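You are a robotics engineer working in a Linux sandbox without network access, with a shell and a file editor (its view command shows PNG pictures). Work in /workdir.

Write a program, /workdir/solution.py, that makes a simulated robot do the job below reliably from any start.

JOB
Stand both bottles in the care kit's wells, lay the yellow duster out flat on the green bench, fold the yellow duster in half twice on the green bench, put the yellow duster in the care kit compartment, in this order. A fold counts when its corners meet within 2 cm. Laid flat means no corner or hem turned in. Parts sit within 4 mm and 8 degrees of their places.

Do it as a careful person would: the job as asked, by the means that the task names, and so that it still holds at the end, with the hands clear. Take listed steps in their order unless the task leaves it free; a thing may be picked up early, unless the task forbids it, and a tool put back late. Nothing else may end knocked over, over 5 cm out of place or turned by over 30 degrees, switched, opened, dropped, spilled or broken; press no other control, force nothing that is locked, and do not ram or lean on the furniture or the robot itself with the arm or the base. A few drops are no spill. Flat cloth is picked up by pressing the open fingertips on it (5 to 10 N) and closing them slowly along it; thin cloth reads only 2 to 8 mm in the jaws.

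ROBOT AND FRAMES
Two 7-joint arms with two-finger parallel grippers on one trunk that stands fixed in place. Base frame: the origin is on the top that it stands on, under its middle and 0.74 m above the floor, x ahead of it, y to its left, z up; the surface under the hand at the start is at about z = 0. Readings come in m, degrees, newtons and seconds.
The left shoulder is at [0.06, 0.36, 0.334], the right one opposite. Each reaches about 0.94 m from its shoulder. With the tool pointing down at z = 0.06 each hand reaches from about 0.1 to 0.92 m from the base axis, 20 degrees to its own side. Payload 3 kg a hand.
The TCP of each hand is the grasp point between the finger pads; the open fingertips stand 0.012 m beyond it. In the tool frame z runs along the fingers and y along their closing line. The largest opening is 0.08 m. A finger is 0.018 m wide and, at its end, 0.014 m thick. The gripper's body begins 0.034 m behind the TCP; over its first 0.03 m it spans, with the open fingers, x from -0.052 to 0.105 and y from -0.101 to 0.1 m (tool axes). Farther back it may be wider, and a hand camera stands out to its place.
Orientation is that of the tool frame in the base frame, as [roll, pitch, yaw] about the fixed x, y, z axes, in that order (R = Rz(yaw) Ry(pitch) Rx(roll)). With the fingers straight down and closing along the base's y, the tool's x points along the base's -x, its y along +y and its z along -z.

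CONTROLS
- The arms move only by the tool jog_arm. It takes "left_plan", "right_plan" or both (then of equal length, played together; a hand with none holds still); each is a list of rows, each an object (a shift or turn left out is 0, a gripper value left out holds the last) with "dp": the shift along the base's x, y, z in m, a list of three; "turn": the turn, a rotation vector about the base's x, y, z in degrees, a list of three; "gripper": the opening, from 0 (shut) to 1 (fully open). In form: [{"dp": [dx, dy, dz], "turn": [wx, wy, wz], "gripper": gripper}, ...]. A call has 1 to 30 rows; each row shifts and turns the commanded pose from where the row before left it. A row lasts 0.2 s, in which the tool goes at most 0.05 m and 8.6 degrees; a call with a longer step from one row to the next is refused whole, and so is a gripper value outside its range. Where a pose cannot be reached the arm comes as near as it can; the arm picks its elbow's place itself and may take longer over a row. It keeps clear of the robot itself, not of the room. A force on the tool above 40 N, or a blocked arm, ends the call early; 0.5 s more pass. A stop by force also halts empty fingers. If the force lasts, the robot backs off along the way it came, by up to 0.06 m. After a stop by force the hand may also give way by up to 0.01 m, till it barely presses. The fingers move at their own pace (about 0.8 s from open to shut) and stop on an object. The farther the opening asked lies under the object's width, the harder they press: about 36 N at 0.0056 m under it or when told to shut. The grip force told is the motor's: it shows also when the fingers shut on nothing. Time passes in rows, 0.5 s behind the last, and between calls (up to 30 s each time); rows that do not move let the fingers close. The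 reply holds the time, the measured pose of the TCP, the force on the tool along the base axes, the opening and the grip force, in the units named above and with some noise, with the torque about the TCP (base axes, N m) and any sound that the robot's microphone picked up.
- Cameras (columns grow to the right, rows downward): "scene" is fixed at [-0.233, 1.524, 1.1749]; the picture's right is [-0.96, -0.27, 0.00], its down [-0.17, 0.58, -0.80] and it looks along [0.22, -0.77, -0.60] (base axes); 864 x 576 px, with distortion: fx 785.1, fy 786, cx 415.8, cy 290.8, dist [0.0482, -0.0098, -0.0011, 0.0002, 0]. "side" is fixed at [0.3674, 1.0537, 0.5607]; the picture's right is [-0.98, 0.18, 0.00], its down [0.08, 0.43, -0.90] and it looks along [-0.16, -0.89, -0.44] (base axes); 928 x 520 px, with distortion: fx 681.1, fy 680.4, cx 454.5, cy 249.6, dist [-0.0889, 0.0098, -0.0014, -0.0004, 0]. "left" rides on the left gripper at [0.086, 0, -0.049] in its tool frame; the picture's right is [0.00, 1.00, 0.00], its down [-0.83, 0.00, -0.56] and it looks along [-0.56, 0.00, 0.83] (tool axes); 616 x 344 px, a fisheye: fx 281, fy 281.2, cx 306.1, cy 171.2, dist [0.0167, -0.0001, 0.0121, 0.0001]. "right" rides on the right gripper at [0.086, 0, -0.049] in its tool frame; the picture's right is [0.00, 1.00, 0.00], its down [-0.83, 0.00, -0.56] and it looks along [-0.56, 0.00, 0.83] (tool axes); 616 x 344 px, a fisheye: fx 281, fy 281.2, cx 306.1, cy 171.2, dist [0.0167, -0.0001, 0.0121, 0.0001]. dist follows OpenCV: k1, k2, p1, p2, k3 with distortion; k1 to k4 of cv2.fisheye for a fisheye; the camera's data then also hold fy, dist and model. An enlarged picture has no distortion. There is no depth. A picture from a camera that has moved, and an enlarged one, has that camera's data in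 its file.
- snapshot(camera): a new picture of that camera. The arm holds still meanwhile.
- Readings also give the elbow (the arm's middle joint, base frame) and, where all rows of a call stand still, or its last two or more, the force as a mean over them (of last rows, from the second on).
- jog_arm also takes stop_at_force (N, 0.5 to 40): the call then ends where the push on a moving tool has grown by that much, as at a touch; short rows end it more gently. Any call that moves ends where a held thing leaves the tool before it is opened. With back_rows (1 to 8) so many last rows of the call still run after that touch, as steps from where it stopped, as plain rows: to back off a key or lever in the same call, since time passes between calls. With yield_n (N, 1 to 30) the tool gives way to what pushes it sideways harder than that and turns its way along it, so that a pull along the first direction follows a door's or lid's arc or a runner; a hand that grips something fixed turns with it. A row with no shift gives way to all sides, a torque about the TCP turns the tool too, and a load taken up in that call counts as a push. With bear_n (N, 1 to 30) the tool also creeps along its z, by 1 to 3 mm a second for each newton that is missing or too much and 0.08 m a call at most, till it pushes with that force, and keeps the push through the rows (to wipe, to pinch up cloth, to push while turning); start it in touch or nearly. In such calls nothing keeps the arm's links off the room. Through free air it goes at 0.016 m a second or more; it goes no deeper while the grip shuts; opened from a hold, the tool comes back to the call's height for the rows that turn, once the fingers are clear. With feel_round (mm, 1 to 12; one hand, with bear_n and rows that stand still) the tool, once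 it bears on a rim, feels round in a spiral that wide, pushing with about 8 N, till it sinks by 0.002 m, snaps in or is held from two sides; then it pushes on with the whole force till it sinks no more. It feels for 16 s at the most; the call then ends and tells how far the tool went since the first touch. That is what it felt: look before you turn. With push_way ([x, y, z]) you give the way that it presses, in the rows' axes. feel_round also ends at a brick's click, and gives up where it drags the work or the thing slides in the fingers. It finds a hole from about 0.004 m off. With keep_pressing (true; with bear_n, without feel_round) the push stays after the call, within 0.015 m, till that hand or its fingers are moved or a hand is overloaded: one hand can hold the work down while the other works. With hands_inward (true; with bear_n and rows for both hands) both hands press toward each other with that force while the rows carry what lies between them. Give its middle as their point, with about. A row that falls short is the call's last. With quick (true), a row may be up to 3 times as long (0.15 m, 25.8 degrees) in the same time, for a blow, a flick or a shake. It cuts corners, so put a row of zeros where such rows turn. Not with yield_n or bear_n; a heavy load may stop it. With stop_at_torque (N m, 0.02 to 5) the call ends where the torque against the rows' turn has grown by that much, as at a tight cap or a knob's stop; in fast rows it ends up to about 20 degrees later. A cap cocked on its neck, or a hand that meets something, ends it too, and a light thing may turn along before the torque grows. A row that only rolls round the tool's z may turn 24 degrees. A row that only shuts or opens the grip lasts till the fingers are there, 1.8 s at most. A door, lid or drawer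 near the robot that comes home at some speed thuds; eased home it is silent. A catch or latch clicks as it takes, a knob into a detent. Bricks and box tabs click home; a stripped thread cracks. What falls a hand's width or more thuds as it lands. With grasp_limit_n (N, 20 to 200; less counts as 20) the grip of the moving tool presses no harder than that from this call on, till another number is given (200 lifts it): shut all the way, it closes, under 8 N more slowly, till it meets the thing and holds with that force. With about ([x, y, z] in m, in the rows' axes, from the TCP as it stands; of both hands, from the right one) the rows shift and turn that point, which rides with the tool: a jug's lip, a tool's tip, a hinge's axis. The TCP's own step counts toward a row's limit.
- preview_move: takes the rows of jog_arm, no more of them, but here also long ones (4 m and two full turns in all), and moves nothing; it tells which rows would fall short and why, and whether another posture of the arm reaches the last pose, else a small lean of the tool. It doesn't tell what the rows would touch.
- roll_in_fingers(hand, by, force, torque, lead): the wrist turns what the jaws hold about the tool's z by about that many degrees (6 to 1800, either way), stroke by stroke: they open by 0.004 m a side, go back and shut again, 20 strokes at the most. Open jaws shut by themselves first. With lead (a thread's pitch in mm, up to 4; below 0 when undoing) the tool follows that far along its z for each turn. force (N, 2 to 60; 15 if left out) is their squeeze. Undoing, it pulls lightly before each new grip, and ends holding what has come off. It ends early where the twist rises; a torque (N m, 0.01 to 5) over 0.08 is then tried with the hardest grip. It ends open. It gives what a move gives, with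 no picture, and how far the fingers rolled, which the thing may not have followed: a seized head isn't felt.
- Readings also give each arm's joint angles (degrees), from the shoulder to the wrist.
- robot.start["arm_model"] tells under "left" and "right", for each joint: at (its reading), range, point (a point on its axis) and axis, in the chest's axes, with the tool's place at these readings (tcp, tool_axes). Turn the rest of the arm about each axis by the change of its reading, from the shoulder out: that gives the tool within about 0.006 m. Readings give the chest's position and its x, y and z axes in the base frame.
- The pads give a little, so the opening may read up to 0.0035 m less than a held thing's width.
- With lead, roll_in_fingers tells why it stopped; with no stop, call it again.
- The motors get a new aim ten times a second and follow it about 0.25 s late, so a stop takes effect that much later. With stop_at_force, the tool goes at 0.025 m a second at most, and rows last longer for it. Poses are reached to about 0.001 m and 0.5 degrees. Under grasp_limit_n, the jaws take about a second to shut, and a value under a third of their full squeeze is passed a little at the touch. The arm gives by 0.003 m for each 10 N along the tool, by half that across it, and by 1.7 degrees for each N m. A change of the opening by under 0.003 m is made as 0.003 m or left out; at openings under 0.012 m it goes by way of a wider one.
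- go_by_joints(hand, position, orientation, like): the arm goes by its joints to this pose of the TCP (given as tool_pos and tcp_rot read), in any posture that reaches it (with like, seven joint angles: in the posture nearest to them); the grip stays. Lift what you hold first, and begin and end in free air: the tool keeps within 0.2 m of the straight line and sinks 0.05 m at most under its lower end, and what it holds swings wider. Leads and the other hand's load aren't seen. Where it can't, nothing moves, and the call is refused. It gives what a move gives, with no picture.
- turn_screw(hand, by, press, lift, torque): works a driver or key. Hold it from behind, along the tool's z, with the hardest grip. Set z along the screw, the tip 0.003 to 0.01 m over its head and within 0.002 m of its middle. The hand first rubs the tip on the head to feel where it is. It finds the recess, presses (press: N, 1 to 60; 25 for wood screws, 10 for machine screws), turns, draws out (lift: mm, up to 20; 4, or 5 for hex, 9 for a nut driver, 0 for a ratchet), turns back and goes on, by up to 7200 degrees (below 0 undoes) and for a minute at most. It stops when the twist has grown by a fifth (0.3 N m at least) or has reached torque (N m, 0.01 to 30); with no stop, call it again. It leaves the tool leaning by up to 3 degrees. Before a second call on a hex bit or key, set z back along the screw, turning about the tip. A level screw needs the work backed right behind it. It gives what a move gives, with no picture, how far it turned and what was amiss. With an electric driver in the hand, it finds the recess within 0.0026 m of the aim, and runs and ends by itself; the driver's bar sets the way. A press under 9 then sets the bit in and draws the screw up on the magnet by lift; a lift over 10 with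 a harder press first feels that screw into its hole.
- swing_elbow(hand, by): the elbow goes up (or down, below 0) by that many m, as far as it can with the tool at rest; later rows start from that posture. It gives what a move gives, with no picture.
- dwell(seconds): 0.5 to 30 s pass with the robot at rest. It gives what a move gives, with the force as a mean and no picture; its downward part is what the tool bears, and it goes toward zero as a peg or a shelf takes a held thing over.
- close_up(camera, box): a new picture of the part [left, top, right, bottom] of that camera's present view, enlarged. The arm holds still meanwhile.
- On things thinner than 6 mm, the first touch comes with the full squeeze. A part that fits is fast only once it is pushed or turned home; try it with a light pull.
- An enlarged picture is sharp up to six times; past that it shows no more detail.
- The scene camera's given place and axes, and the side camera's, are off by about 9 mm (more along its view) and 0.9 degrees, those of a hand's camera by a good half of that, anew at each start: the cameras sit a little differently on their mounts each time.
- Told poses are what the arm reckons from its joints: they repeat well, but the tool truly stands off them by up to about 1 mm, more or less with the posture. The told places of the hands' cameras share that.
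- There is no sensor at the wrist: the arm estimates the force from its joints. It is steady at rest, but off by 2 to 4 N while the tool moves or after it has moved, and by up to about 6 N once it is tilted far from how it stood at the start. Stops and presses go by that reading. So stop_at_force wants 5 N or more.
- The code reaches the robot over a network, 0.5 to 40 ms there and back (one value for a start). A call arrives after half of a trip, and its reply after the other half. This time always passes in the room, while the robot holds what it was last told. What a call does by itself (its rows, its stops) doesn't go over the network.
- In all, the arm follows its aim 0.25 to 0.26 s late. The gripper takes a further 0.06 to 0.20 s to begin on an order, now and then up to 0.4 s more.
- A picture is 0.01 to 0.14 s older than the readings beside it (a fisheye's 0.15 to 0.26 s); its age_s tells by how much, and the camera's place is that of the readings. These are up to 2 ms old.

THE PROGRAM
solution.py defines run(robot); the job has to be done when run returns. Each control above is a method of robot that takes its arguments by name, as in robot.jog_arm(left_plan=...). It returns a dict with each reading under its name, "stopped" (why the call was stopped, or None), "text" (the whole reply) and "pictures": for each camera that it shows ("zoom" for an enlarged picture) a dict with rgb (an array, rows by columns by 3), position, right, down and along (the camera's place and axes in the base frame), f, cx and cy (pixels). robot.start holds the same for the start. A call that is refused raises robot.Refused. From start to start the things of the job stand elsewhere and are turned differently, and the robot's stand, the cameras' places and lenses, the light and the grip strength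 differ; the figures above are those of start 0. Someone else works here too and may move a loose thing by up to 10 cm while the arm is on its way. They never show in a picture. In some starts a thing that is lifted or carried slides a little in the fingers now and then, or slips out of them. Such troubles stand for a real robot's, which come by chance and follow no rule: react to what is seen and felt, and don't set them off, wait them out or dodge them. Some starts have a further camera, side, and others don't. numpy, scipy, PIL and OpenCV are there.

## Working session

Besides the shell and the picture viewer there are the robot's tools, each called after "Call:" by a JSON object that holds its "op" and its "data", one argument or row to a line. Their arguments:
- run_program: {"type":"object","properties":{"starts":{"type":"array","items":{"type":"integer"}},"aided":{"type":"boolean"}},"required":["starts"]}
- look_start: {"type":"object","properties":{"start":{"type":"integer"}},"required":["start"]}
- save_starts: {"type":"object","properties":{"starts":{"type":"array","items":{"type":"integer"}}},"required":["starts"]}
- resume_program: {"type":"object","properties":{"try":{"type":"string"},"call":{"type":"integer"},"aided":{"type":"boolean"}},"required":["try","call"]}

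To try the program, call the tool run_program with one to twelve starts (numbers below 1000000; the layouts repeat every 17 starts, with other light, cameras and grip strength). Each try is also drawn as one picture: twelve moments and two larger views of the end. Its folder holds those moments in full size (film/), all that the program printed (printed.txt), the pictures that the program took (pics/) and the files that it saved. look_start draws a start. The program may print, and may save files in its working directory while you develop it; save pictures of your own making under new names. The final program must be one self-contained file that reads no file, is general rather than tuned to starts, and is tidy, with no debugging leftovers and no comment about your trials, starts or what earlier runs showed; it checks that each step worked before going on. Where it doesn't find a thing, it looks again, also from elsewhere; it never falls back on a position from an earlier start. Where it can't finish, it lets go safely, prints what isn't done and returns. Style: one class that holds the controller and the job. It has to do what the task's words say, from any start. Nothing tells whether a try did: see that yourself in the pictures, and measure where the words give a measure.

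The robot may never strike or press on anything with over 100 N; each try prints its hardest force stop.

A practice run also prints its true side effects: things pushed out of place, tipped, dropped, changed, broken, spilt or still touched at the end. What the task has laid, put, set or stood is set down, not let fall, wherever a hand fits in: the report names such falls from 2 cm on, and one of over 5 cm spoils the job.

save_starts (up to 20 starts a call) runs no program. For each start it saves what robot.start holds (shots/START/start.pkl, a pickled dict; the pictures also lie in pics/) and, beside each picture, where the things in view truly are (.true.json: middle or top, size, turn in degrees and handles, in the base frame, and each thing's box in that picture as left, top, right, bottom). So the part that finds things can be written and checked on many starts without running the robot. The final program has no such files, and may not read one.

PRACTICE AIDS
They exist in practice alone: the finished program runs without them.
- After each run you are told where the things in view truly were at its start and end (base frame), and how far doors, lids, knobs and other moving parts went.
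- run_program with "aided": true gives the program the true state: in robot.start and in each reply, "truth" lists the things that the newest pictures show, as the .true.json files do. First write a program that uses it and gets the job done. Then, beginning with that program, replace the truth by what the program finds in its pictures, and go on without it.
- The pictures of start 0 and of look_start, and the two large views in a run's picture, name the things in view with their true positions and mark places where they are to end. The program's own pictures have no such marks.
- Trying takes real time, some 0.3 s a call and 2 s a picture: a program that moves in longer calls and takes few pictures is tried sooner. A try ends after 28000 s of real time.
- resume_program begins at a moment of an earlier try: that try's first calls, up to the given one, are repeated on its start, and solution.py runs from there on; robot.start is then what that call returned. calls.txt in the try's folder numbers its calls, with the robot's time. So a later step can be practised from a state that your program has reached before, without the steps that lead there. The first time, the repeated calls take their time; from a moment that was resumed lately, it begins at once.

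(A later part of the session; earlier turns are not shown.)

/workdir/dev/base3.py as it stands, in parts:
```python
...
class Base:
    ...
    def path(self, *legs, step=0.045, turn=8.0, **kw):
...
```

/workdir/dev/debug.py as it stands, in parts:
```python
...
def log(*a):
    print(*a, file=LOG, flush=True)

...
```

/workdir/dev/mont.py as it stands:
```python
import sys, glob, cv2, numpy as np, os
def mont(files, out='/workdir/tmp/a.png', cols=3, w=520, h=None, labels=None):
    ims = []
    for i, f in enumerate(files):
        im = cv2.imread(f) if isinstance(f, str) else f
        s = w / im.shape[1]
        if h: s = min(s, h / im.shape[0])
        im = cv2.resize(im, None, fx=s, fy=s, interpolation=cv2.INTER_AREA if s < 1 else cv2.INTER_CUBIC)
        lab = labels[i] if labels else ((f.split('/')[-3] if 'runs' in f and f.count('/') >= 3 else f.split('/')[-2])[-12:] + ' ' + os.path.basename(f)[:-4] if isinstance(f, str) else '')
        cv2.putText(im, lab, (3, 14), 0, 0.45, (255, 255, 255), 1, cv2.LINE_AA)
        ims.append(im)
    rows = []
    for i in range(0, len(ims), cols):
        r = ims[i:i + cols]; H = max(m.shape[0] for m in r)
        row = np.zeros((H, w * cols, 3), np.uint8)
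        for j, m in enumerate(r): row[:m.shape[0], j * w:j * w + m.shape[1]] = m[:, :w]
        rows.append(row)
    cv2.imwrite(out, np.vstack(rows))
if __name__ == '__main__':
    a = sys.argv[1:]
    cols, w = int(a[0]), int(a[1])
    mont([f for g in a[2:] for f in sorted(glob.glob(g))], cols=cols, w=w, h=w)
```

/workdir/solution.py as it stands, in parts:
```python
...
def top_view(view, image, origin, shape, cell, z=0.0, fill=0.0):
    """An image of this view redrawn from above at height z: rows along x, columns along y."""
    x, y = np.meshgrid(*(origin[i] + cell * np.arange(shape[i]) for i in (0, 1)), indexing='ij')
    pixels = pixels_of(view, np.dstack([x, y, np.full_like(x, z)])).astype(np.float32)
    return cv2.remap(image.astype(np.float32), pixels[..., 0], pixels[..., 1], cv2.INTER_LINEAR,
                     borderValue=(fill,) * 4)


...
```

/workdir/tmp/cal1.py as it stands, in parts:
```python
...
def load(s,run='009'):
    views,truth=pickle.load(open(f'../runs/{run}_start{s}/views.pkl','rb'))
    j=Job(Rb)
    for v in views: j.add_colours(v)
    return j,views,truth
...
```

Call:
{"op": "run_program", "data": {
  "starts": [0,1,2,3,4,5,6,7,9,11,12,14],
  "aided": true
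}}

```text
start 0: the program ran to its end; ended at 504 s after 267 calls; force stops 3, the hardest at 40 N; side effects: none; picture: runs/012_start0/film.png
truly, at the start (base frame, m): wooden care kit middle [0.361, -0.444, 0.015], turned 8.0 degrees; white polish bottle middle [0.601, -0.467, 0.057], turned -153.0 degrees; yellow oil bottle middle [0.651, -0.308, 0.049], turned -116.0 degrees; yellow duster middle [0.328, 0.271, 0.024], its own corners [[0.287, 0.256, 0.001], [0.364, 0.195, 0.001], [0.307, 0.247, 0.004], [0.271, 0.355, 0.001]], 15% lying open; green bench top [0.338, -0.09, 0.0], turned 90.0 degrees; care kit compartment top [0.33, -0.448, 0.005], turned 8.0 degrees; small enamel tin middle [0.675, 0.3, 0.036], turned -120.0 degrees; hand brush middle [0.67, -0.11, 0.039], turned -86.0 degrees; wood stain tin middle [0.66, 0.41, 0.059], turned -80.0 degrees
truly, at the end (base frame, m): wooden care kit middle [0.361, -0.444, 0.015], turned 8.0 degrees; white polish bottle middle [0.601, -0.467, 0.057], turned -153.0 degrees; yellow oil bottle middle [0.651, -0.308, 0.049], turned -116.0 degrees; yellow duster middle [0.389, 0.076, 0.002], its own corners [[0.525, -0.092, 0.008], [0.562, 0.203, 0.001], [0.255, 0.209, 0.001], [0.231, -0.047, 0.001]], 91% lying open; green bench top [0.338, -0.09, 0.0], turned 90.0 degrees; care kit compartment top [0.33, -0.448, 0.005], turned 8.0 degrees; small enamel tin middle [0.675, 0.3, 0.036], turned -120.0 degrees; wood stain tin middle [0.66, 0.41, 0.059], turned -80.0 degrees; hand brush middle [0.67, -0.11, 0.039], turned -86.0 degrees

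start 1: the program ran to its end; ended at 690 s after 437 calls; force stops 3, the hardest at 40 N; side effects: pressed on wallx- with the arm or base; picture: runs/012_start1/film.png
truly, at the start (base frame, m): wooden care kit middle [0.456, -0.476, 0.015], turned 3.0 degrees; white polish bottle middle [0.46, -0.298, 0.057], turned -137.0 degrees; yellow oil bottle middle [0.542, -0.187, 0.049], turned -143.0 degrees; yellow duster middle [0.311, 0.356, 0.019], its own corners [[0.286, 0.375, 0.001], [0.286, 0.273, 0.001], [0.266, 0.365, 0.001], [0.304, 0.461, 0.001]], 18% lying open; green bench top [0.288, -0.04, 0.0], turned 90.0 degrees; care kit compartment top [0.424, -0.477, 0.005], turned 3.0 degrees; hand brush middle [0.62, -0.06, 0.039], turned -86.0 degrees; small enamel tin middle [0.625, 0.35, 0.036], turned -120.0 degrees; wood stain tin middle [0.61, 0.46, 0.059], turned -80.0 degrees
truly, at the end (base frame, m): wooden care kit middle [0.456, -0.476, 0.015], turned 3.0 degrees; white polish bottle middle [0.46, -0.298, 0.057], turned -137.0 degrees; yellow oil bottle middle [0.542, -0.187, 0.049], turned -143.0 degrees; yellow duster middle [0.292, 0.135, 0.005], its own corners [[0.097, 0.172, 0.001], [0.316, -0.001, 0.001], [0.492, 0.151, 0.006], [0.279, 0.022, 0.003]], 40% lying open; green bench top [0.288, -0.04, 0.0], turned 90.0 degrees; care kit compartment top [0.424, -0.477, 0.005], turned 3.0 degrees

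start 2: the program ran to its end; ended at 436 s after 226 calls; force stops 14, the hardest at 40 N; side effects: back hand brush tipped; back hand brush was pushed out of place; picture: runs/012_start2/film.png
truly, at the start (base frame, m): wooden care kit middle [0.326, -0.388, 0.015], turned 113.0 degrees; white polish bottle middle [0.528, -0.301, 0.057], turned -106.0 degrees; yellow oil bottle middle [0.499, -0.166, 0.049], turned -116.0 degrees; yellow duster middle [0.368, 0.409, 0.023], its own corners [[0.315, 0.41, 0.003], [0.338, 0.305, 0.001], [0.35, 0.443, 0.028], [0.392, 0.513, 0.02]], 18% lying open; green bench top [0.337, 0.01, 0.0], turned 90.0 degrees; care kit compartment top [0.338, -0.418, 0.005], turned 113.0 degrees; small enamel tin middle [0.675, 0.4, 0.036], turned -120.0 degrees; wood stain tin middle [0.66, 0.51, 0.059], turned -80.0 degrees; hand brush middle [0.67, -0.01, 0.039], turned -86.0 degrees
truly, at the end (base frame, m): wooden care kit middle [0.326, -0.388, 0.015], turned 113.0 degrees; white polish bottle middle [0.528, -0.301, 0.057], turned -106.0 degrees; yellow oil bottle middle [0.499, -0.166, 0.049], turned -116.0 degrees; yellow duster middle [0.4, 0.03, 0.003], its own corners [[0.567, 0.178, 0.001], [0.529, -0.107, 0.001], [0.252, -0.112, 0.009], [0.272, 0.141, 0.001]], 85% lying open; green bench top [0.337, 0.01, 0.0], turned 90.0 degrees; care kit compartment top [0.338, -0.418, 0.005], turned 113.0 degrees; hand brush middle [0.63, -0.018, 0.018], turned -110.0 degrees

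start 3: the program ran to its end; ended at 436 s after 241 calls; force stops 9, the hardest at 40 N; side effects: none; picture: runs/012_start3/film.png
truly, at the start (base frame, m): wooden care kit middle [0.281, -0.355, 0.015], turned -6.0 degrees; white polish bottle middle [0.605, -0.42, 0.057], turned -164.0 degrees; yellow oil bottle middle [0.355, -0.187, 0.049], turned -78.0 degrees; yellow duster middle [0.335, 0.238, 0.024], its own corners [[0.282, 0.247, 0.001], [0.31, 0.166, 0.001], [0.289, 0.232, 0.035], [0.322, 0.34, 0.001]], 16% lying open; green bench top [0.338, -0.09, 0.0], turned 90.0 degrees; care kit compartment top [0.249, -0.351, 0.005], turned -6.0 degrees; hand brush middle [0.67, -0.11, 0.039], turned -86.0 degrees; small enamel tin middle [0.675, 0.3, 0.036], turned -120.0 degrees; wood stain tin middle [0.66, 0.41, 0.059], turned -80.0 degrees
truly, at the end (base frame, m): wooden care kit middle [0.281, -0.355, 0.015], turned -6.0 degrees; white polish bottle middle [0.605, -0.42, 0.057], turned -164.0 degrees; yellow oil bottle middle [0.355, -0.187, 0.049], turned -78.0 degrees; yellow duster middle [0.425, 0.002, 0.002], its own corners [[0.605, 0.119, 0.001], [0.307, 0.161, 0.011], [0.254, -0.116, 0.001], [0.538, -0.059, 0.003]], 83% lying open; green bench top [0.338, -0.09, 0.0], turned 90.0 degrees; care kit compartment top [0.249, -0.351, 0.005], turned -6.0 degrees; hand brush middle [0.67, -0.11, 0.039], turned -86.0 degrees; small enamel tin middle [0.675, 0.3, 0.036], turned -120.0 degrees

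start 4: the program ran to its end; ended at 493 s after 262 calls; force stops 11, the hardest at 40 N; side effects: back hand brush tipped; back hand brush was pushed out of place; picture: runs/012_start4/film.png
truly, at the start (base frame, m): wooden care kit middle [0.275, -0.436, 0.015], turned 83.0 degrees; white polish bottle middle [0.466, -0.336, 0.057], turned 36.0 degrees; yellow oil bottle middle [0.59, -0.296, 0.049], turned 164.0 degrees; yellow duster middle [0.403, 0.187, 0.025], its own corners [[0.355, 0.204, 0.003], [0.372, 0.127, 0.001], [0.359, 0.203, 0.041], [0.405, 0.287, 0.004]], 17% lying open; green bench top [0.338, -0.09, 0.0], turned 90.0 degrees; care kit compartment top [0.272, -0.468, 0.005], turned 83.0 degrees; small enamel tin middle [0.675, 0.3, 0.036], turned -120.0 degrees; hand brush middle [0.67, -0.11, 0.039], turned -86.0 degrees; wood stain tin middle [0.66, 0.41, 0.059], turned -80.0 degrees
truly, at the end (base frame, m): wooden care kit middle [0.275, -0.436, 0.015], turned 83.0 degrees; white polish bottle middle [0.466, -0.336, 0.057], turned 36.0 degrees; yellow oil bottle middle [0.59, -0.296, 0.049], turned 164.0 degrees; yellow duster middle [0.402, 0.073, 0.003], its own corners [[0.26, 0.217, 0.002], [0.526, 0.209, 0.002], [0.564, -0.074, 0.001], [0.28, -0.047, 0.001]], 88% lying open; green bench top [0.338, -0.09, 0.0], turned 90.0 degrees; care kit compartment top [0.272, -0.468, 0.005], turned 83.0 degrees; hand brush middle [0.629, -0.1, 0.031], turned -117.0 degrees; small enamel tin middle [0.675, 0.3, 0.036], turned -120.0 degrees; wood stain tin middle [0.66, 0.41, 0.059], turned -80.0 degrees

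start 5: the program ran to its end; ended at 486 s after 259 calls; force stops 9, the hardest at 40 N; side effects: none; picture: runs/012_start5/film.png
truly, at the start (base frame, m): wooden care kit middle [0.27, -0.375, 0.015], turned -98.0 degrees; white polish bottle middle [0.496, -0.243, 0.057], turned -149.0 degrees; yellow oil bottle middle [0.595, -0.47, 0.049], turned 140.0 degrees; yellow duster middle [0.327, 0.195, 0.022], its own corners [[0.286, 0.183, 0.001], [0.349, 0.121, 0.001], [0.288, 0.165, 0.001], [0.268, 0.29, 0.007]], 15% lying open; green bench top [0.338, -0.09, 0.0], turned 90.0 degrees; care kit compartment top [0.274, -0.344, 0.005], turned -98.0 degrees; small enamel tin middle [0.675, 0.3, 0.036], turned -120.0 degrees; hand brush middle [0.67, -0.11, 0.039], turned -86.0 degrees; wood stain tin middle [0.66, 0.41, 0.059], turned -80.0 degrees
truly, at the end (base frame, m): wooden care kit middle [0.27, -0.375, 0.015], turned -98.0 degrees; white polish bottle middle [0.496, -0.243, 0.057], turned -149.0 degrees; yellow oil bottle middle [0.595, -0.47, 0.049], turned 140.0 degrees; yellow duster middle [0.383, 0.065, 0.002], its own corners [[0.536, 0.21, 0.001], [0.523, -0.071, 0.001], [0.238, -0.087, 0.001], [0.25, 0.198, 0.001]], 95% lying open; green bench top [0.338, -0.09, 0.0], turned 90.0 degrees; care kit compartment top [0.274, -0.344, 0.005], turned -98.0 degrees; hand brush middle [0.67, -0.11, 0.039], turned -86.0 degrees

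start 6: the program ran to its end; ended at 422 s after 218 calls; force stops 3, the hardest at 40 N; side effects: back hand brush tipped; back hand brush was pushed out of place; picture: runs/012_start6/film.png
truly, at the start (base frame, m): wooden care kit middle [0.294, -0.37, 0.015], turned 178.0 degrees; white polish bottle middle [0.477, -0.383, 0.057], turned -143.0 degrees; yellow oil bottle middle [0.582, -0.387, 0.049], turned -68.0 degrees; yellow duster middle [0.418, 0.183, 0.023], its own corners [[0.384, 0.175, 0.001], [0.431, 0.101, 0.001], [0.401, 0.158, 0.001], [0.364, 0.277, 0.001]], 17% lying open; green bench top [0.337, -0.09, 0.0], turned 90.0 degrees; care kit compartment top [0.325, -0.371, 0.005], turned 178.0 degrees; hand brush middle [0.67, -0.11, 0.039], turned -86.0 degrees; small enamel tin middle [0.675, 0.3, 0.036], turned -120.0 degrees; wood stain tin middle [0.66, 0.41, 0.059], turned -80.0 degrees
truly, at the end (base frame, m): wooden care kit middle [0.294, -0.37, 0.015], turned 178.0 degrees; white polish bottle middle [0.477, -0.383, 0.057], turned -143.0 degrees; yellow oil bottle middle [0.582, -0.387, 0.049], turned -68.0 degrees; yellow duster middle [0.384, 0.075, 0.002], its own corners [[0.526, -0.072, 0.001], [0.521, 0.215, 0.001], [0.277, 0.221, 0.001], [0.225, -0.07, 0.001]], 93% lying open; green bench top [0.337, -0.09, 0.0], turned 90.0 degrees; care kit compartment top [0.325, -0.371, 0.005], turned 178.0 degrees; hand brush middle [0.631, -0.113, 0.018], turned -116.0 degrees; small enamel tin middle [0.675, 0.3, 0.036], turned -120.0 degrees; wood stain tin middle [0.66, 0.41, 0.059], turned -80.0 degrees

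start 7: the program ran to its end; ended at 489 s after 269 calls; force stops 8, the hardest at 40 N; side effects: none; picture: runs/012_start7/film.png
truly, at the start (base frame, m): wooden care kit middle [0.307, -0.325, 0.015], turned -65.0 degrees; white polish bottle middle [0.577, -0.214, 0.057], turned -163.0 degrees; yellow oil bottle middle [0.573, -0.353, 0.049], turned 171.0 degrees; yellow duster middle [0.334, 0.277, 0.019], its own corners [[0.307, 0.281, 0.001], [0.352, 0.203, 0.001], [0.302, 0.258, 0.003], [0.289, 0.374, 0.008]], 16% lying open; green bench top [0.338, 0.01, 0.0], turned 90.0 degrees; care kit compartment top [0.294, -0.296, 0.005], turned -65.0 degrees; hand brush middle [0.67, -0.01, 0.039], turned -86.0 degrees; small enamel tin middle [0.675, 0.4, 0.036], turned -120.0 degrees; wood stain tin middle [0.66, 0.51, 0.059], turned -80.0 degrees
truly, at the end (base frame, m): wooden care kit middle [0.307, -0.325, 0.015], turned -65.0 degrees; white polish bottle middle [0.577, -0.214, 0.057], turned -163.0 degrees; yellow oil bottle middle [0.573, -0.353, 0.049], turned 171.0 degrees; yellow duster middle [0.402, 0.034, 0.002], its own corners [[0.266, -0.121, 0.001], [0.244, 0.179, 0.008], [0.555, 0.192, 0.002], [0.553, -0.096, 0.001]], 88% lying open; green bench top [0.338, 0.01, 0.0], turned 90.0 degrees; care kit compartment top [0.294, -0.296, 0.005], turned -65.0 degrees; hand brush middle [0.67, -0.01, 0.039], turned -86.0 degrees

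start 9: the program ran to its end; ended at 630 s after 416 calls; force stops 3, the hardest at 40 N; side effects: pressed on wallx- with the arm or base; picture: runs/012_start9/film.png
truly, at the start (base frame, m): wooden care kit middle [0.295, -0.39, 0.015], turned -106.0 degrees; white polish bottle middle [0.41, -0.125, 0.057], turned 71.0 degrees; yellow oil bottle middle [0.55, -0.256, 0.049], turned 116.0 degrees; yellow duster middle [0.292, 0.353, 0.021], its own corners [[0.257, 0.333, 0.001], [0.293, 0.251, 0.001], [0.253, 0.311, 0.001], [0.323, 0.461, 0.001]], 18% lying open; green bench top [0.338, 0.01, 0.0], turned 90.0 degrees; care kit compartment top [0.304, -0.359, 0.005], turned -106.0 degrees; small enamel tin middle [0.675, 0.4, 0.036], turned -120.0 degrees; wood stain tin middle [0.66, 0.51, 0.059], turned -80.0 degrees; hand brush middle [0.67, -0.01, 0.039], turned -86.0 degrees
truly, at the end (base frame, m): wooden care kit middle [0.295, -0.39, 0.015], turned -106.0 degrees; white polish bottle middle [0.41, -0.125, 0.057], turned 71.0 degrees; yellow oil bottle middle [0.55, -0.256, 0.049], turned 116.0 degrees; yellow duster middle [0.376, 0.177, 0.016], its own corners [[0.382, 0.126, 0.001], [0.228, 0.224, 0.02], [0.367, 0.157, 0.001], [0.566, 0.189, 0.001]], 28% lying open; green bench top [0.338, 0.01, 0.0], turned 90.0 degrees; care kit compartment top [0.304, -0.359, 0.005], turned -106.0 degrees

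start 11: the program ran to its end; ended at 518 s after 257 calls; force stops 21, the hardest at 40 N; side effects: none; picture: runs/012_start11/film.png
truly, at the start (base frame, m): wooden care kit middle [0.335, -0.44, 0.015], turned 150.0 degrees; white polish bottle middle [0.419, -0.225, 0.057], turned -113.0 degrees; yellow oil bottle middle [0.553, -0.401, 0.049], turned 34.0 degrees; yellow duster middle [0.374, 0.257, 0.019], its own corners [[0.324, 0.234, 0.001], [0.4, 0.189, 0.001], [0.341, 0.219, 0.003], [0.35, 0.347, 0.001]], 17% lying open; green bench top [0.288, -0.04, 0.0], turned 90.0 degrees; care kit compartment top [0.363, -0.456, 0.005], turned 150.0 degrees; hand brush middle [0.62, -0.06, 0.039], turned -86.0 degrees; small enamel tin middle [0.625, 0.35, 0.036], turned -120.0 degrees; wood stain tin middle [0.61, 0.46, 0.059], turned -80.0 degrees
truly, at the end (base frame, m): wooden care kit middle [0.335, -0.44, 0.015], turned 150.0 degrees; white polish bottle middle [0.419, -0.225, 0.057], turned -113.0 degrees; yellow oil bottle middle [0.553, -0.401, 0.049], turned 34.0 degrees; yellow duster middle [0.356, 0.196, 0.003], its own corners [[0.139, 0.232, 0.02], [0.355, 0.07, 0.001], [0.58, 0.242, 0.01], [0.361, 0.073, 0.001]], 44% lying open; green bench top [0.288, -0.04, 0.0], turned 90.0 degrees; care kit compartment top [0.363, -0.456, 0.005], turned 150.0 degrees; small enamel tin middle [0.625, 0.35, 0.036], turned -120.0 degrees; wood stain tin middle [0.61, 0.46, 0.059], turned -80.0 degrees; hand brush middle [0.622, -0.06, 0.039], turned -88.0 degrees; black bushing nut middle [0.105, 0.675, 0.004], turned 175.0 degrees; steel washer middle [0.048, 0.675, 0.009], turned 90.0 degrees

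start 12: the program ran to its end; ended at 485 s after 255 calls; force stops 5, the hardest at 40 N; side effects: none; picture: runs/012_start12/film.png
truly, at the start (base frame, m): wooden care kit middle [0.292, -0.364, 0.015], turned -88.0 degrees; white polish bottle middle [0.462, -0.155, 0.057], turned -144.0 degrees; yellow oil bottle middle [0.579, -0.22, 0.049], turned 4.0 degrees; yellow duster middle [0.296, 0.315, 0.022], its own corners [[0.253, 0.305, 0.001], [0.312, 0.226, 0.001], [0.258, 0.309, 0.01], [0.248, 0.397, 0.001]], 16% lying open; green bench top [0.338, 0.01, 0.0], turned 90.0 degrees; care kit compartment top [0.291, -0.332, 0.005], turned -88.0 degrees; hand brush middle [0.67, -0.01, 0.039], turned -86.0 degrees; small enamel tin middle [0.675, 0.4, 0.036], turned -120.0 degrees; wood stain tin middle [0.66, 0.51, 0.059], turned -80.0 degrees
truly, at the end (base frame, m): wooden care kit middle [0.292, -0.364, 0.015], turned -88.0 degrees; white polish bottle middle [0.462, -0.155, 0.057], turned -144.0 degrees; yellow oil bottle middle [0.579, -0.22, 0.049], turned 4.0 degrees; yellow duster middle [0.396, 0.035, 0.001], its own corners [[0.536, 0.193, 0.001], [0.558, -0.052, 0.001], [0.248, -0.074, 0.001], [0.248, 0.149, 0.001]], 87% lying open; green bench top [0.338, 0.01, 0.0], turned 90.0 degrees; care kit compartment top [0.291, -0.332, 0.005], turned -88.0 degrees; hand brush middle [0.676, -0.012, 0.039], turned -89.0 degrees; small enamel tin middle [0.675, 0.4, 0.036], turned -120.0 degrees; wood stain tin middle [0.66, 0.51, 0.059], turned -80.0 degrees

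start 14: the program ran to its end; ended at 475 s after 236 calls; force stops 6, the hardest at 40 N; side effects: none; picture: runs/012_start14/film.png
truly, at the start (base frame, m): wooden care kit middle [0.315, -0.371, 0.015], turned 115.0 degrees; white polish bottle middle [0.415, -0.06, 0.057], turned 42.0 degrees; yellow oil bottle middle [0.618, -0.33, 0.049], turned -114.0 degrees; yellow duster middle [0.42, 0.364, 0.02], its own corners [[0.37, 0.372, 0.001], [0.397, 0.276, 0.001], [0.383, 0.342, 0.005], [0.456, 0.484, 0.003]], 19% lying open; green bench top [0.338, 0.01, 0.0], turned 90.0 degrees; care kit compartment top [0.328, -0.4, 0.005], turned 115.0 degrees; hand brush middle [0.67, -0.01, 0.039], turned -86.0 degrees; small enamel tin middle [0.675, 0.4, 0.036], turned -120.0 degrees; wood stain tin middle [0.66, 0.51, 0.059], turned -80.0 degrees
truly, at the end (base frame, m): wooden care kit middle [0.315, -0.371, 0.015], turned 115.0 degrees; white polish bottle middle [0.446, -0.06, 0.02], turned -41.0 degrees; yellow oil bottle middle [0.618, -0.33, 0.049], turned -114.0 degrees; yellow duster middle [0.399, 0.021, 0.008], its own corners [[0.551, 0.172, 0.011], [0.513, -0.117, 0.001], [0.244, -0.106, 0.011], [0.265, 0.119, 0.001]], 74% lying open; green bench top [0.338, 0.01, 0.0], turned 90.0 degrees; care kit compartment top [0.328, -0.4, 0.005], turned 115.0 degrees; hand brush middle [0.67, -0.01, 0.039], turned -86.0 degrees
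```

```bash
cd /workdir; cat > tmp/tr.py <<'E'
import glob,numpy as np,collections,sys,itertools
T=[eval(l[6:]) for f in sorted(glob.glob(f'/workdir/runs/{sys.argv[1]}_*/log.txt')) for l in open(f) if l.startswith('TRIAL')]
print(len(T),np.mean([t['held'] for t in T]))
for k in sys.argv[2].split(','):
    ks=k.split('+')
    g=collections.defaultdict(list)
    for t in T: g[tuple(str(t[x]) for x in ks)].append(t['held'])
    print(k,' '.join(f"{'/'.join(v)}:{sum(x)}/{len(x)}" for v,x in sorted(g.items())))
for k in ('tilt','lever','F','z'):
    print(k,'held',np.percentile([t[k] for t in T if t['held']],[10,50,90]).round(4),'fail',np.percentile([t[k] for t in T if not t['held']],[10,50,90]).round(4))
E
python3 tmp/tr.py 012 mode,w,b,press,close,h,pitch,ok,w+b,w+close,w+press,mode+w; grep -h 'RES trouble' runs/012_*/log.txt | sort | uniq -c; python3 dev/mont.py 10 200 'runs/012_start[0-7]/j*.jpg'
```

```text
106 0.39622641509433965
mode along:26/55 diag:16/51
w 0.018:2/31 0.026:6/28 0.038:34/47
b 0.003:10/28 0.007:14/34 0.012:18/44
press 0.0015:8/38 0.003:15/27 bear:19/41
close asym:19/46 direct:16/38 limit:7/22
h left:23/55 right:19/51
pitch 0.0:39/97 10.0:2/7 20.0:0/1 32.0:1/1
ok False:2/6 True:40/100
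w+b 0.018/0.003:0/10 0.018/0.007:1/9 0.018/0.012:1/12 0.026/0.003:1/5 0.026/0.007:2/9 0.026/0.012:3/14 0.038/0.003:9/13 0.038/0.007:11/16 0.038/0.012:14/18
w+close 0.018/asym:0/12 0.018/direct:2/12 0.018/limit:0/7 0.026/asym:3/13 0.026/direct:3/10 0.026/limit:0/5 0.038/asym:16/21 0.038/direct:11/16 0.038/limit:7/10
w+press 0.018/0.0015:1/13 0.018/0.003:0/5 0.018/bear:1/13 0.026/0.0015:2/16 0.026/0.003:2/4 0.026/bear:2/8 0.038/0.0015:5/9 0.038/0.003:13/18 0.038/bear:16/20
mode+w along/0.018:0/14 along/0.026:3/13 along/0.038:23/28 diag/0.018:2/17 diag/0.026:3/15 diag/0.038:11/19
tilt held [-0.1  0.1  0.2] fail [-0.3  0.   0.1]
lever held [-0.0461  0.0005  0.0391] fail [-0.027   0.0045  0.0592]
F held [ 1.82  5.85 11.86] fail [1.41 5.5  9.57]
z held [0.0017 0.002  0.0024] fail [0.0016 0.0019 0.0029]
      4 RES trouble a move fell short: out of reach
      3 RES trouble a move fell short: stopped in row 1 (right hand): the arm was blocked (forearm on something outside); the commanded pose is now the measured one
      1 RES trouble a move fell short: stopped in row 12 (right hand): the arm was blocked (forearm on something outside); the commanded pose is now the measured one
      1 RES trouble a move fell short: stopped in row 13 (right hand): the arm was blocked (forearm on something outside); the commanded pose is now the measured one
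      1 RES trouble a move fell short: stopped in row 15 (right hand): the arm was blocked (forearm on something outside); the commanded pose is now the measured one
      1 RES trouble a move fell short: stopped in row 18 (right hand): the arm was blocked (forearm on something outside); the commanded pose is now the measured one
      1 RES trouble a move fell short: stopped in row 19 (right hand): the arm was blocked (forearm on something outside); the commanded pose is now the measured one
      1 RES trouble a move fell short: stopped in row 2 (right hand): the arm was blocked; the commanded pose is now the measured one
      1 RES trouble a move fell short: stopped in row 20 (right hand): the arm was blocked (forearm on something outside); the commanded pose is now the measured one
     41 RES trouble a move fell short: stopped in row 3 (right hand): the arm was blocked (forearm on something outside); the commanded pose is now the measured one
     30 RES trouble a move fell short: stopped in row 4 (right hand): the arm was blocked (forearm on something outside); the commanded pose is now the measured one
     25 RES trouble a move fell short: stopped in row 5 (right hand): the arm was blocked (forearm on something outside); the commanded pose is now the measured one
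     23 RES trouble a move fell short: stopped in row 6 (right hand): the arm was blocked (forearm on something outside); the commanded pose is now the measured one
      1 RES trouble a move fell short: stopped in row 6 (right hand): the arm was blocked; the commanded pose is now the measured one
     12 RES trouble a move fell short: stopped in row 7 (right hand): the arm was blocked (forearm on something outside); the commanded pose is now the measured one
      1 RES trouble the arms are in each other's way
```

View /workdir/tmp/a.png

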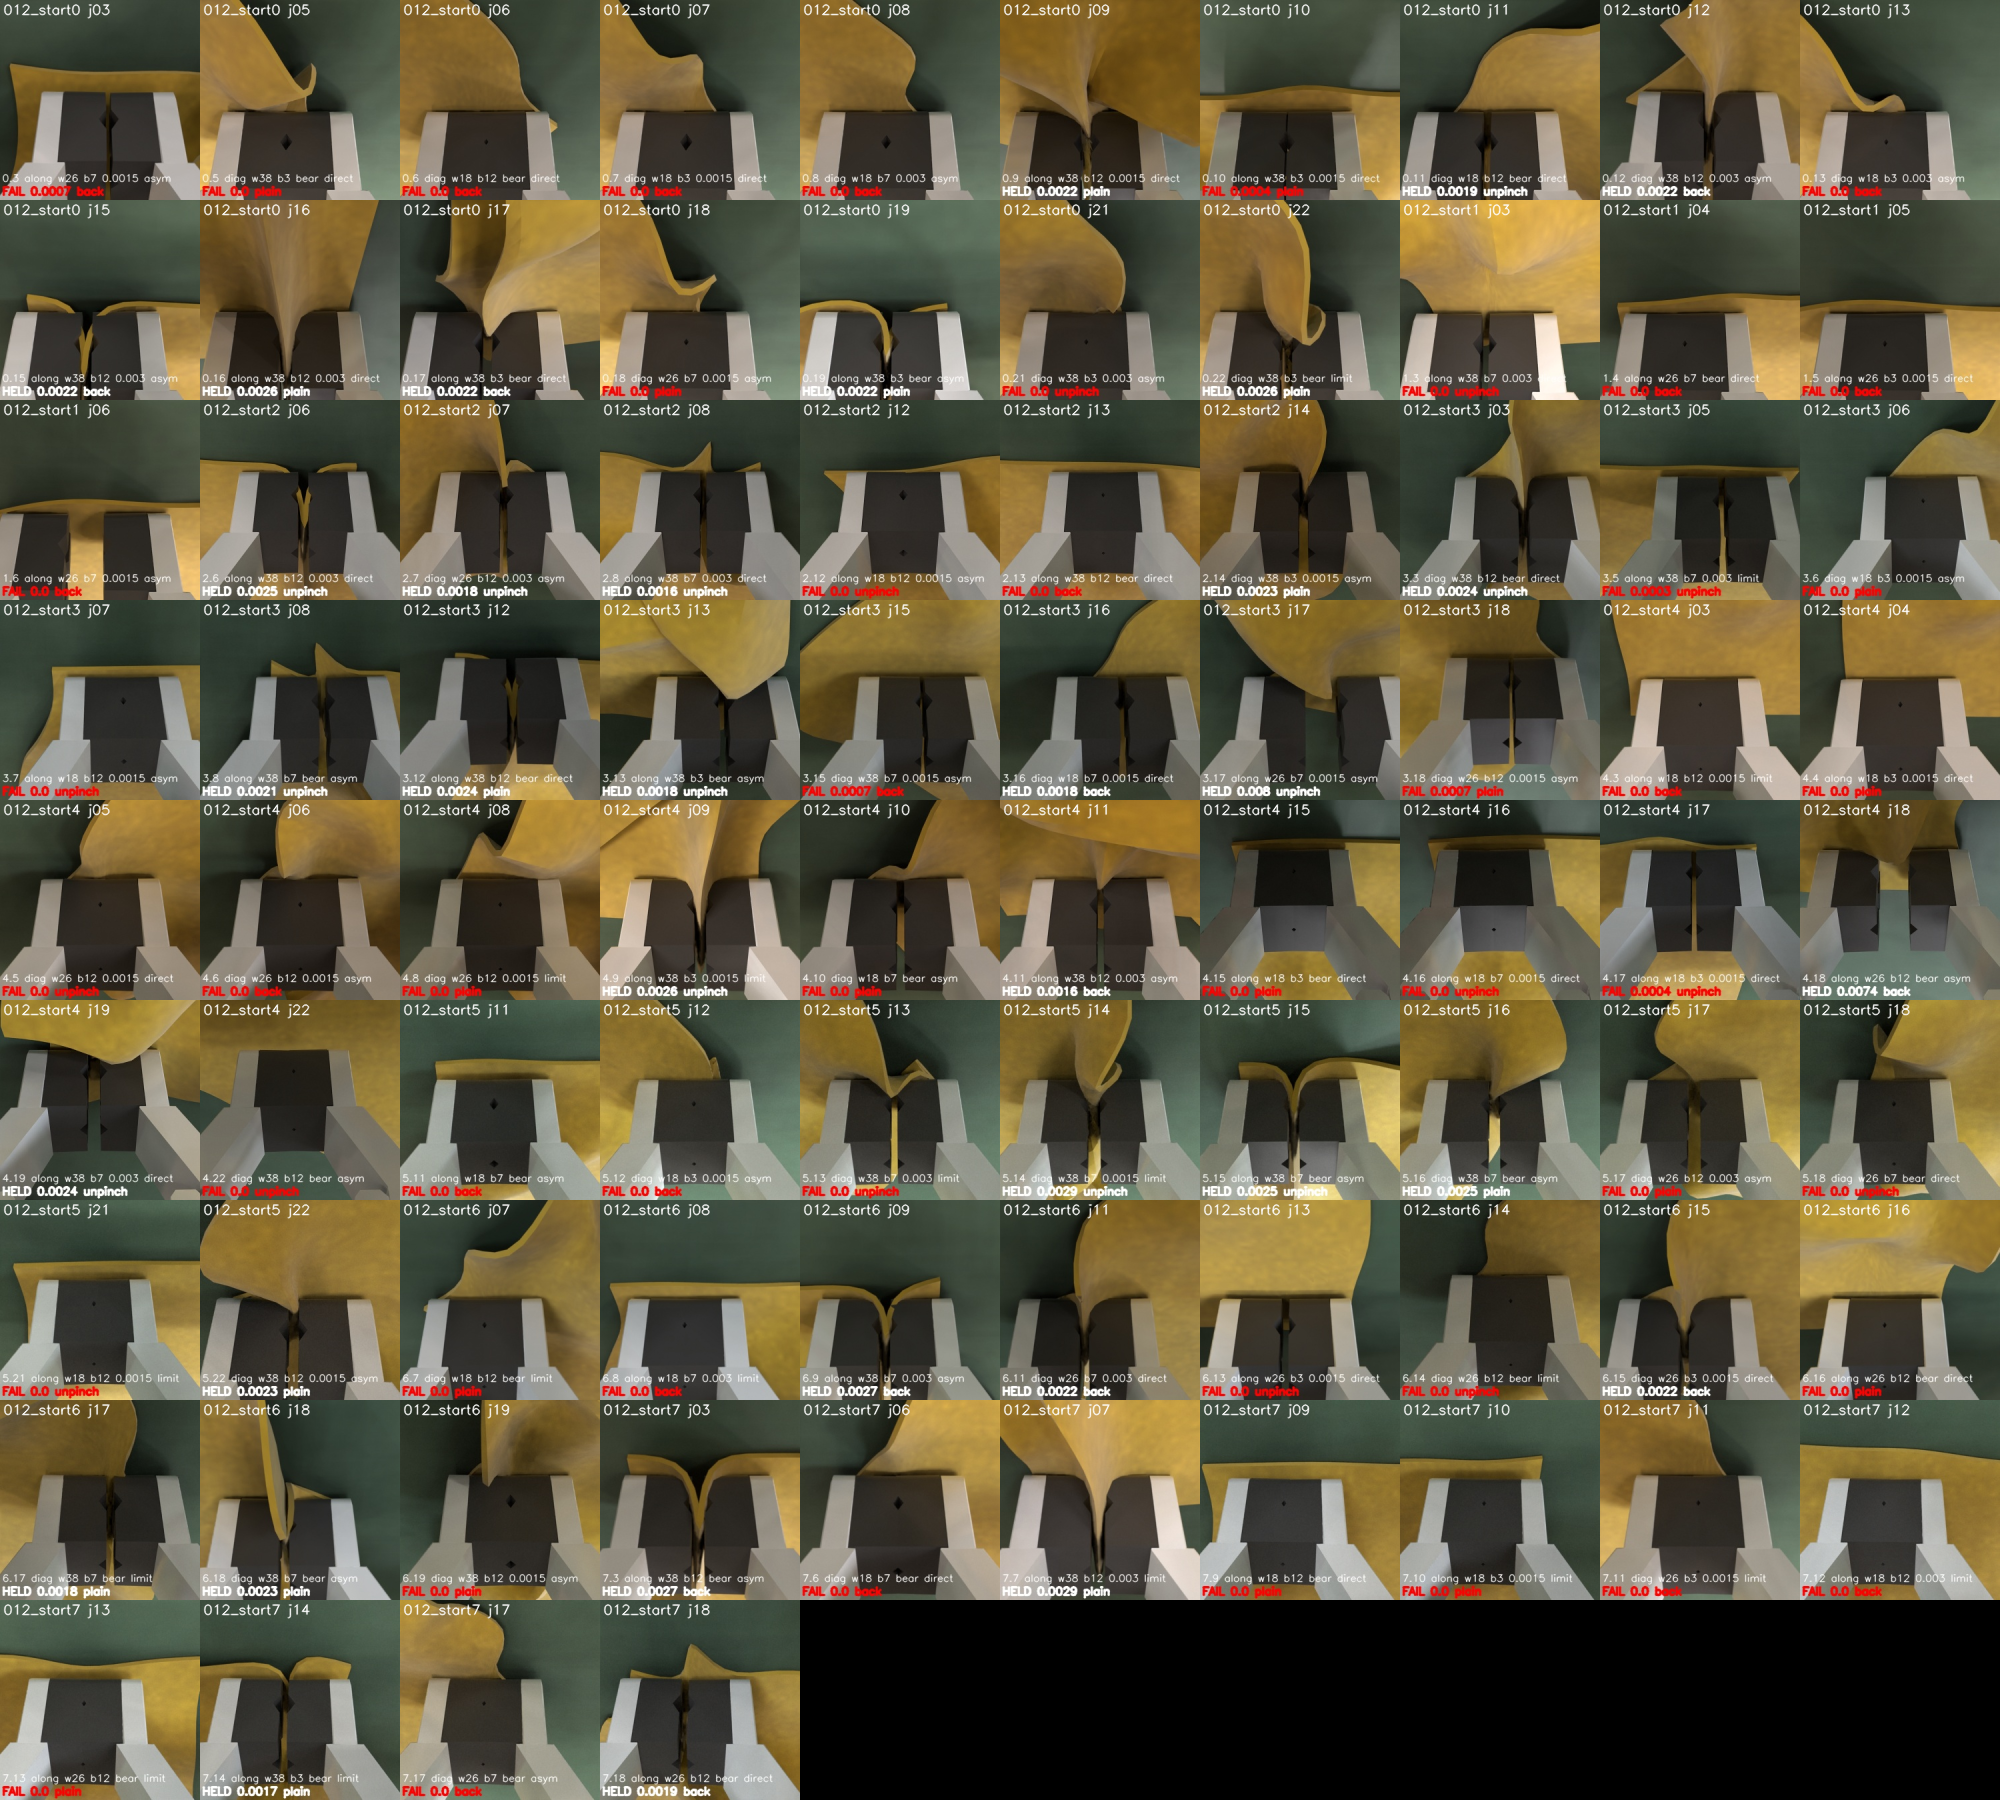

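```bash
cd /workdir; cat > tmp/rel.py <<'E'
import glob,numpy as np,cv2,pickle,sys,os
sys.path[:0]=['/workdir','/workdir/dev']
from solution import top_view
from mont import mont
T=[eval(l[6:]) for f in sorted(glob.glob(f'/workdir/runs/{sys.argv[1]}_*/log.txt')) for l in open(f) if l.startswith('TRIAL')]
ims=[];labs=[]
for t in sorted(T,key=lambda t:(t['rel'],t['mode'])):
    f=f"/workdir/runs/{sys.argv[1]}_start{t['id']}/n{t['n']+1:02d}.pkl"
    if not t['held'] or not os.path.exists(f): continue
    d=pickle.load(open(f,'rb')); v=d['view']; c=np.array(t['corner']); u=np.array(t['u']); o=c+0.025*u-0.06
    im=np.clip(top_view(v,v['rgb'],o,(240,240),0.0005,0.002),0,255).astype(np.uint8)[...,::-1].copy()
    px=lambda p:tuple(int(x) for x in ((np.array(p[:2])-o)/0.0005)[::-1])
    cv2.drawMarker(im,px(c),(255,0,0),cv2.MARKER_CROSS,10); cv2.line(im,px(c-0.012*u),px(c-0.025*u),(255,0,0),2)
    C=np.array(d['truth']['own_corners']); k=np.argmin(np.linalg.norm(C[:,:2]-c,axis=1)); cv2.circle(im,px(C[k]),4,(0,0,255),1)
    ims.append(im); labs.append(f"{t['rel']} {t['mode']} w{t['w']*1000:.0f} b{t['b']*1000:.0f} {t['close'][:3]} z{C[k,2]*1000:.0f}")
mont(ims,cols=9,w=200,labels=labs)
E
python3 tmp/rel.py 012; cp tmp/a.png tmp/b.png; python3 - <<'E'
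import glob,re,sys
sys.path.insert(0,'/workdir/dev')
from mont import mont
fs=[]
for s in (0,2,3,4,5,6,7,11,12,14):
    L=[l.split() for l in open(f'/workdir/runs/012_start{s}/log.txt') if l.startswith('RES note')]
    keep=[int(l[2]) for i,l in enumerate(L) if i==0 or L[i-1][3]!='trial' or l[3]!='trial']
    keep=(keep+[keep[-1]]*10)[:10]
    fs+=[f'/workdir/runs/012_start{s}/n{k:02d}.jpg' for k in keep]
mont(fs,cols=10,w=200,labels=['']*100)
E
```

```text
(no output)
```

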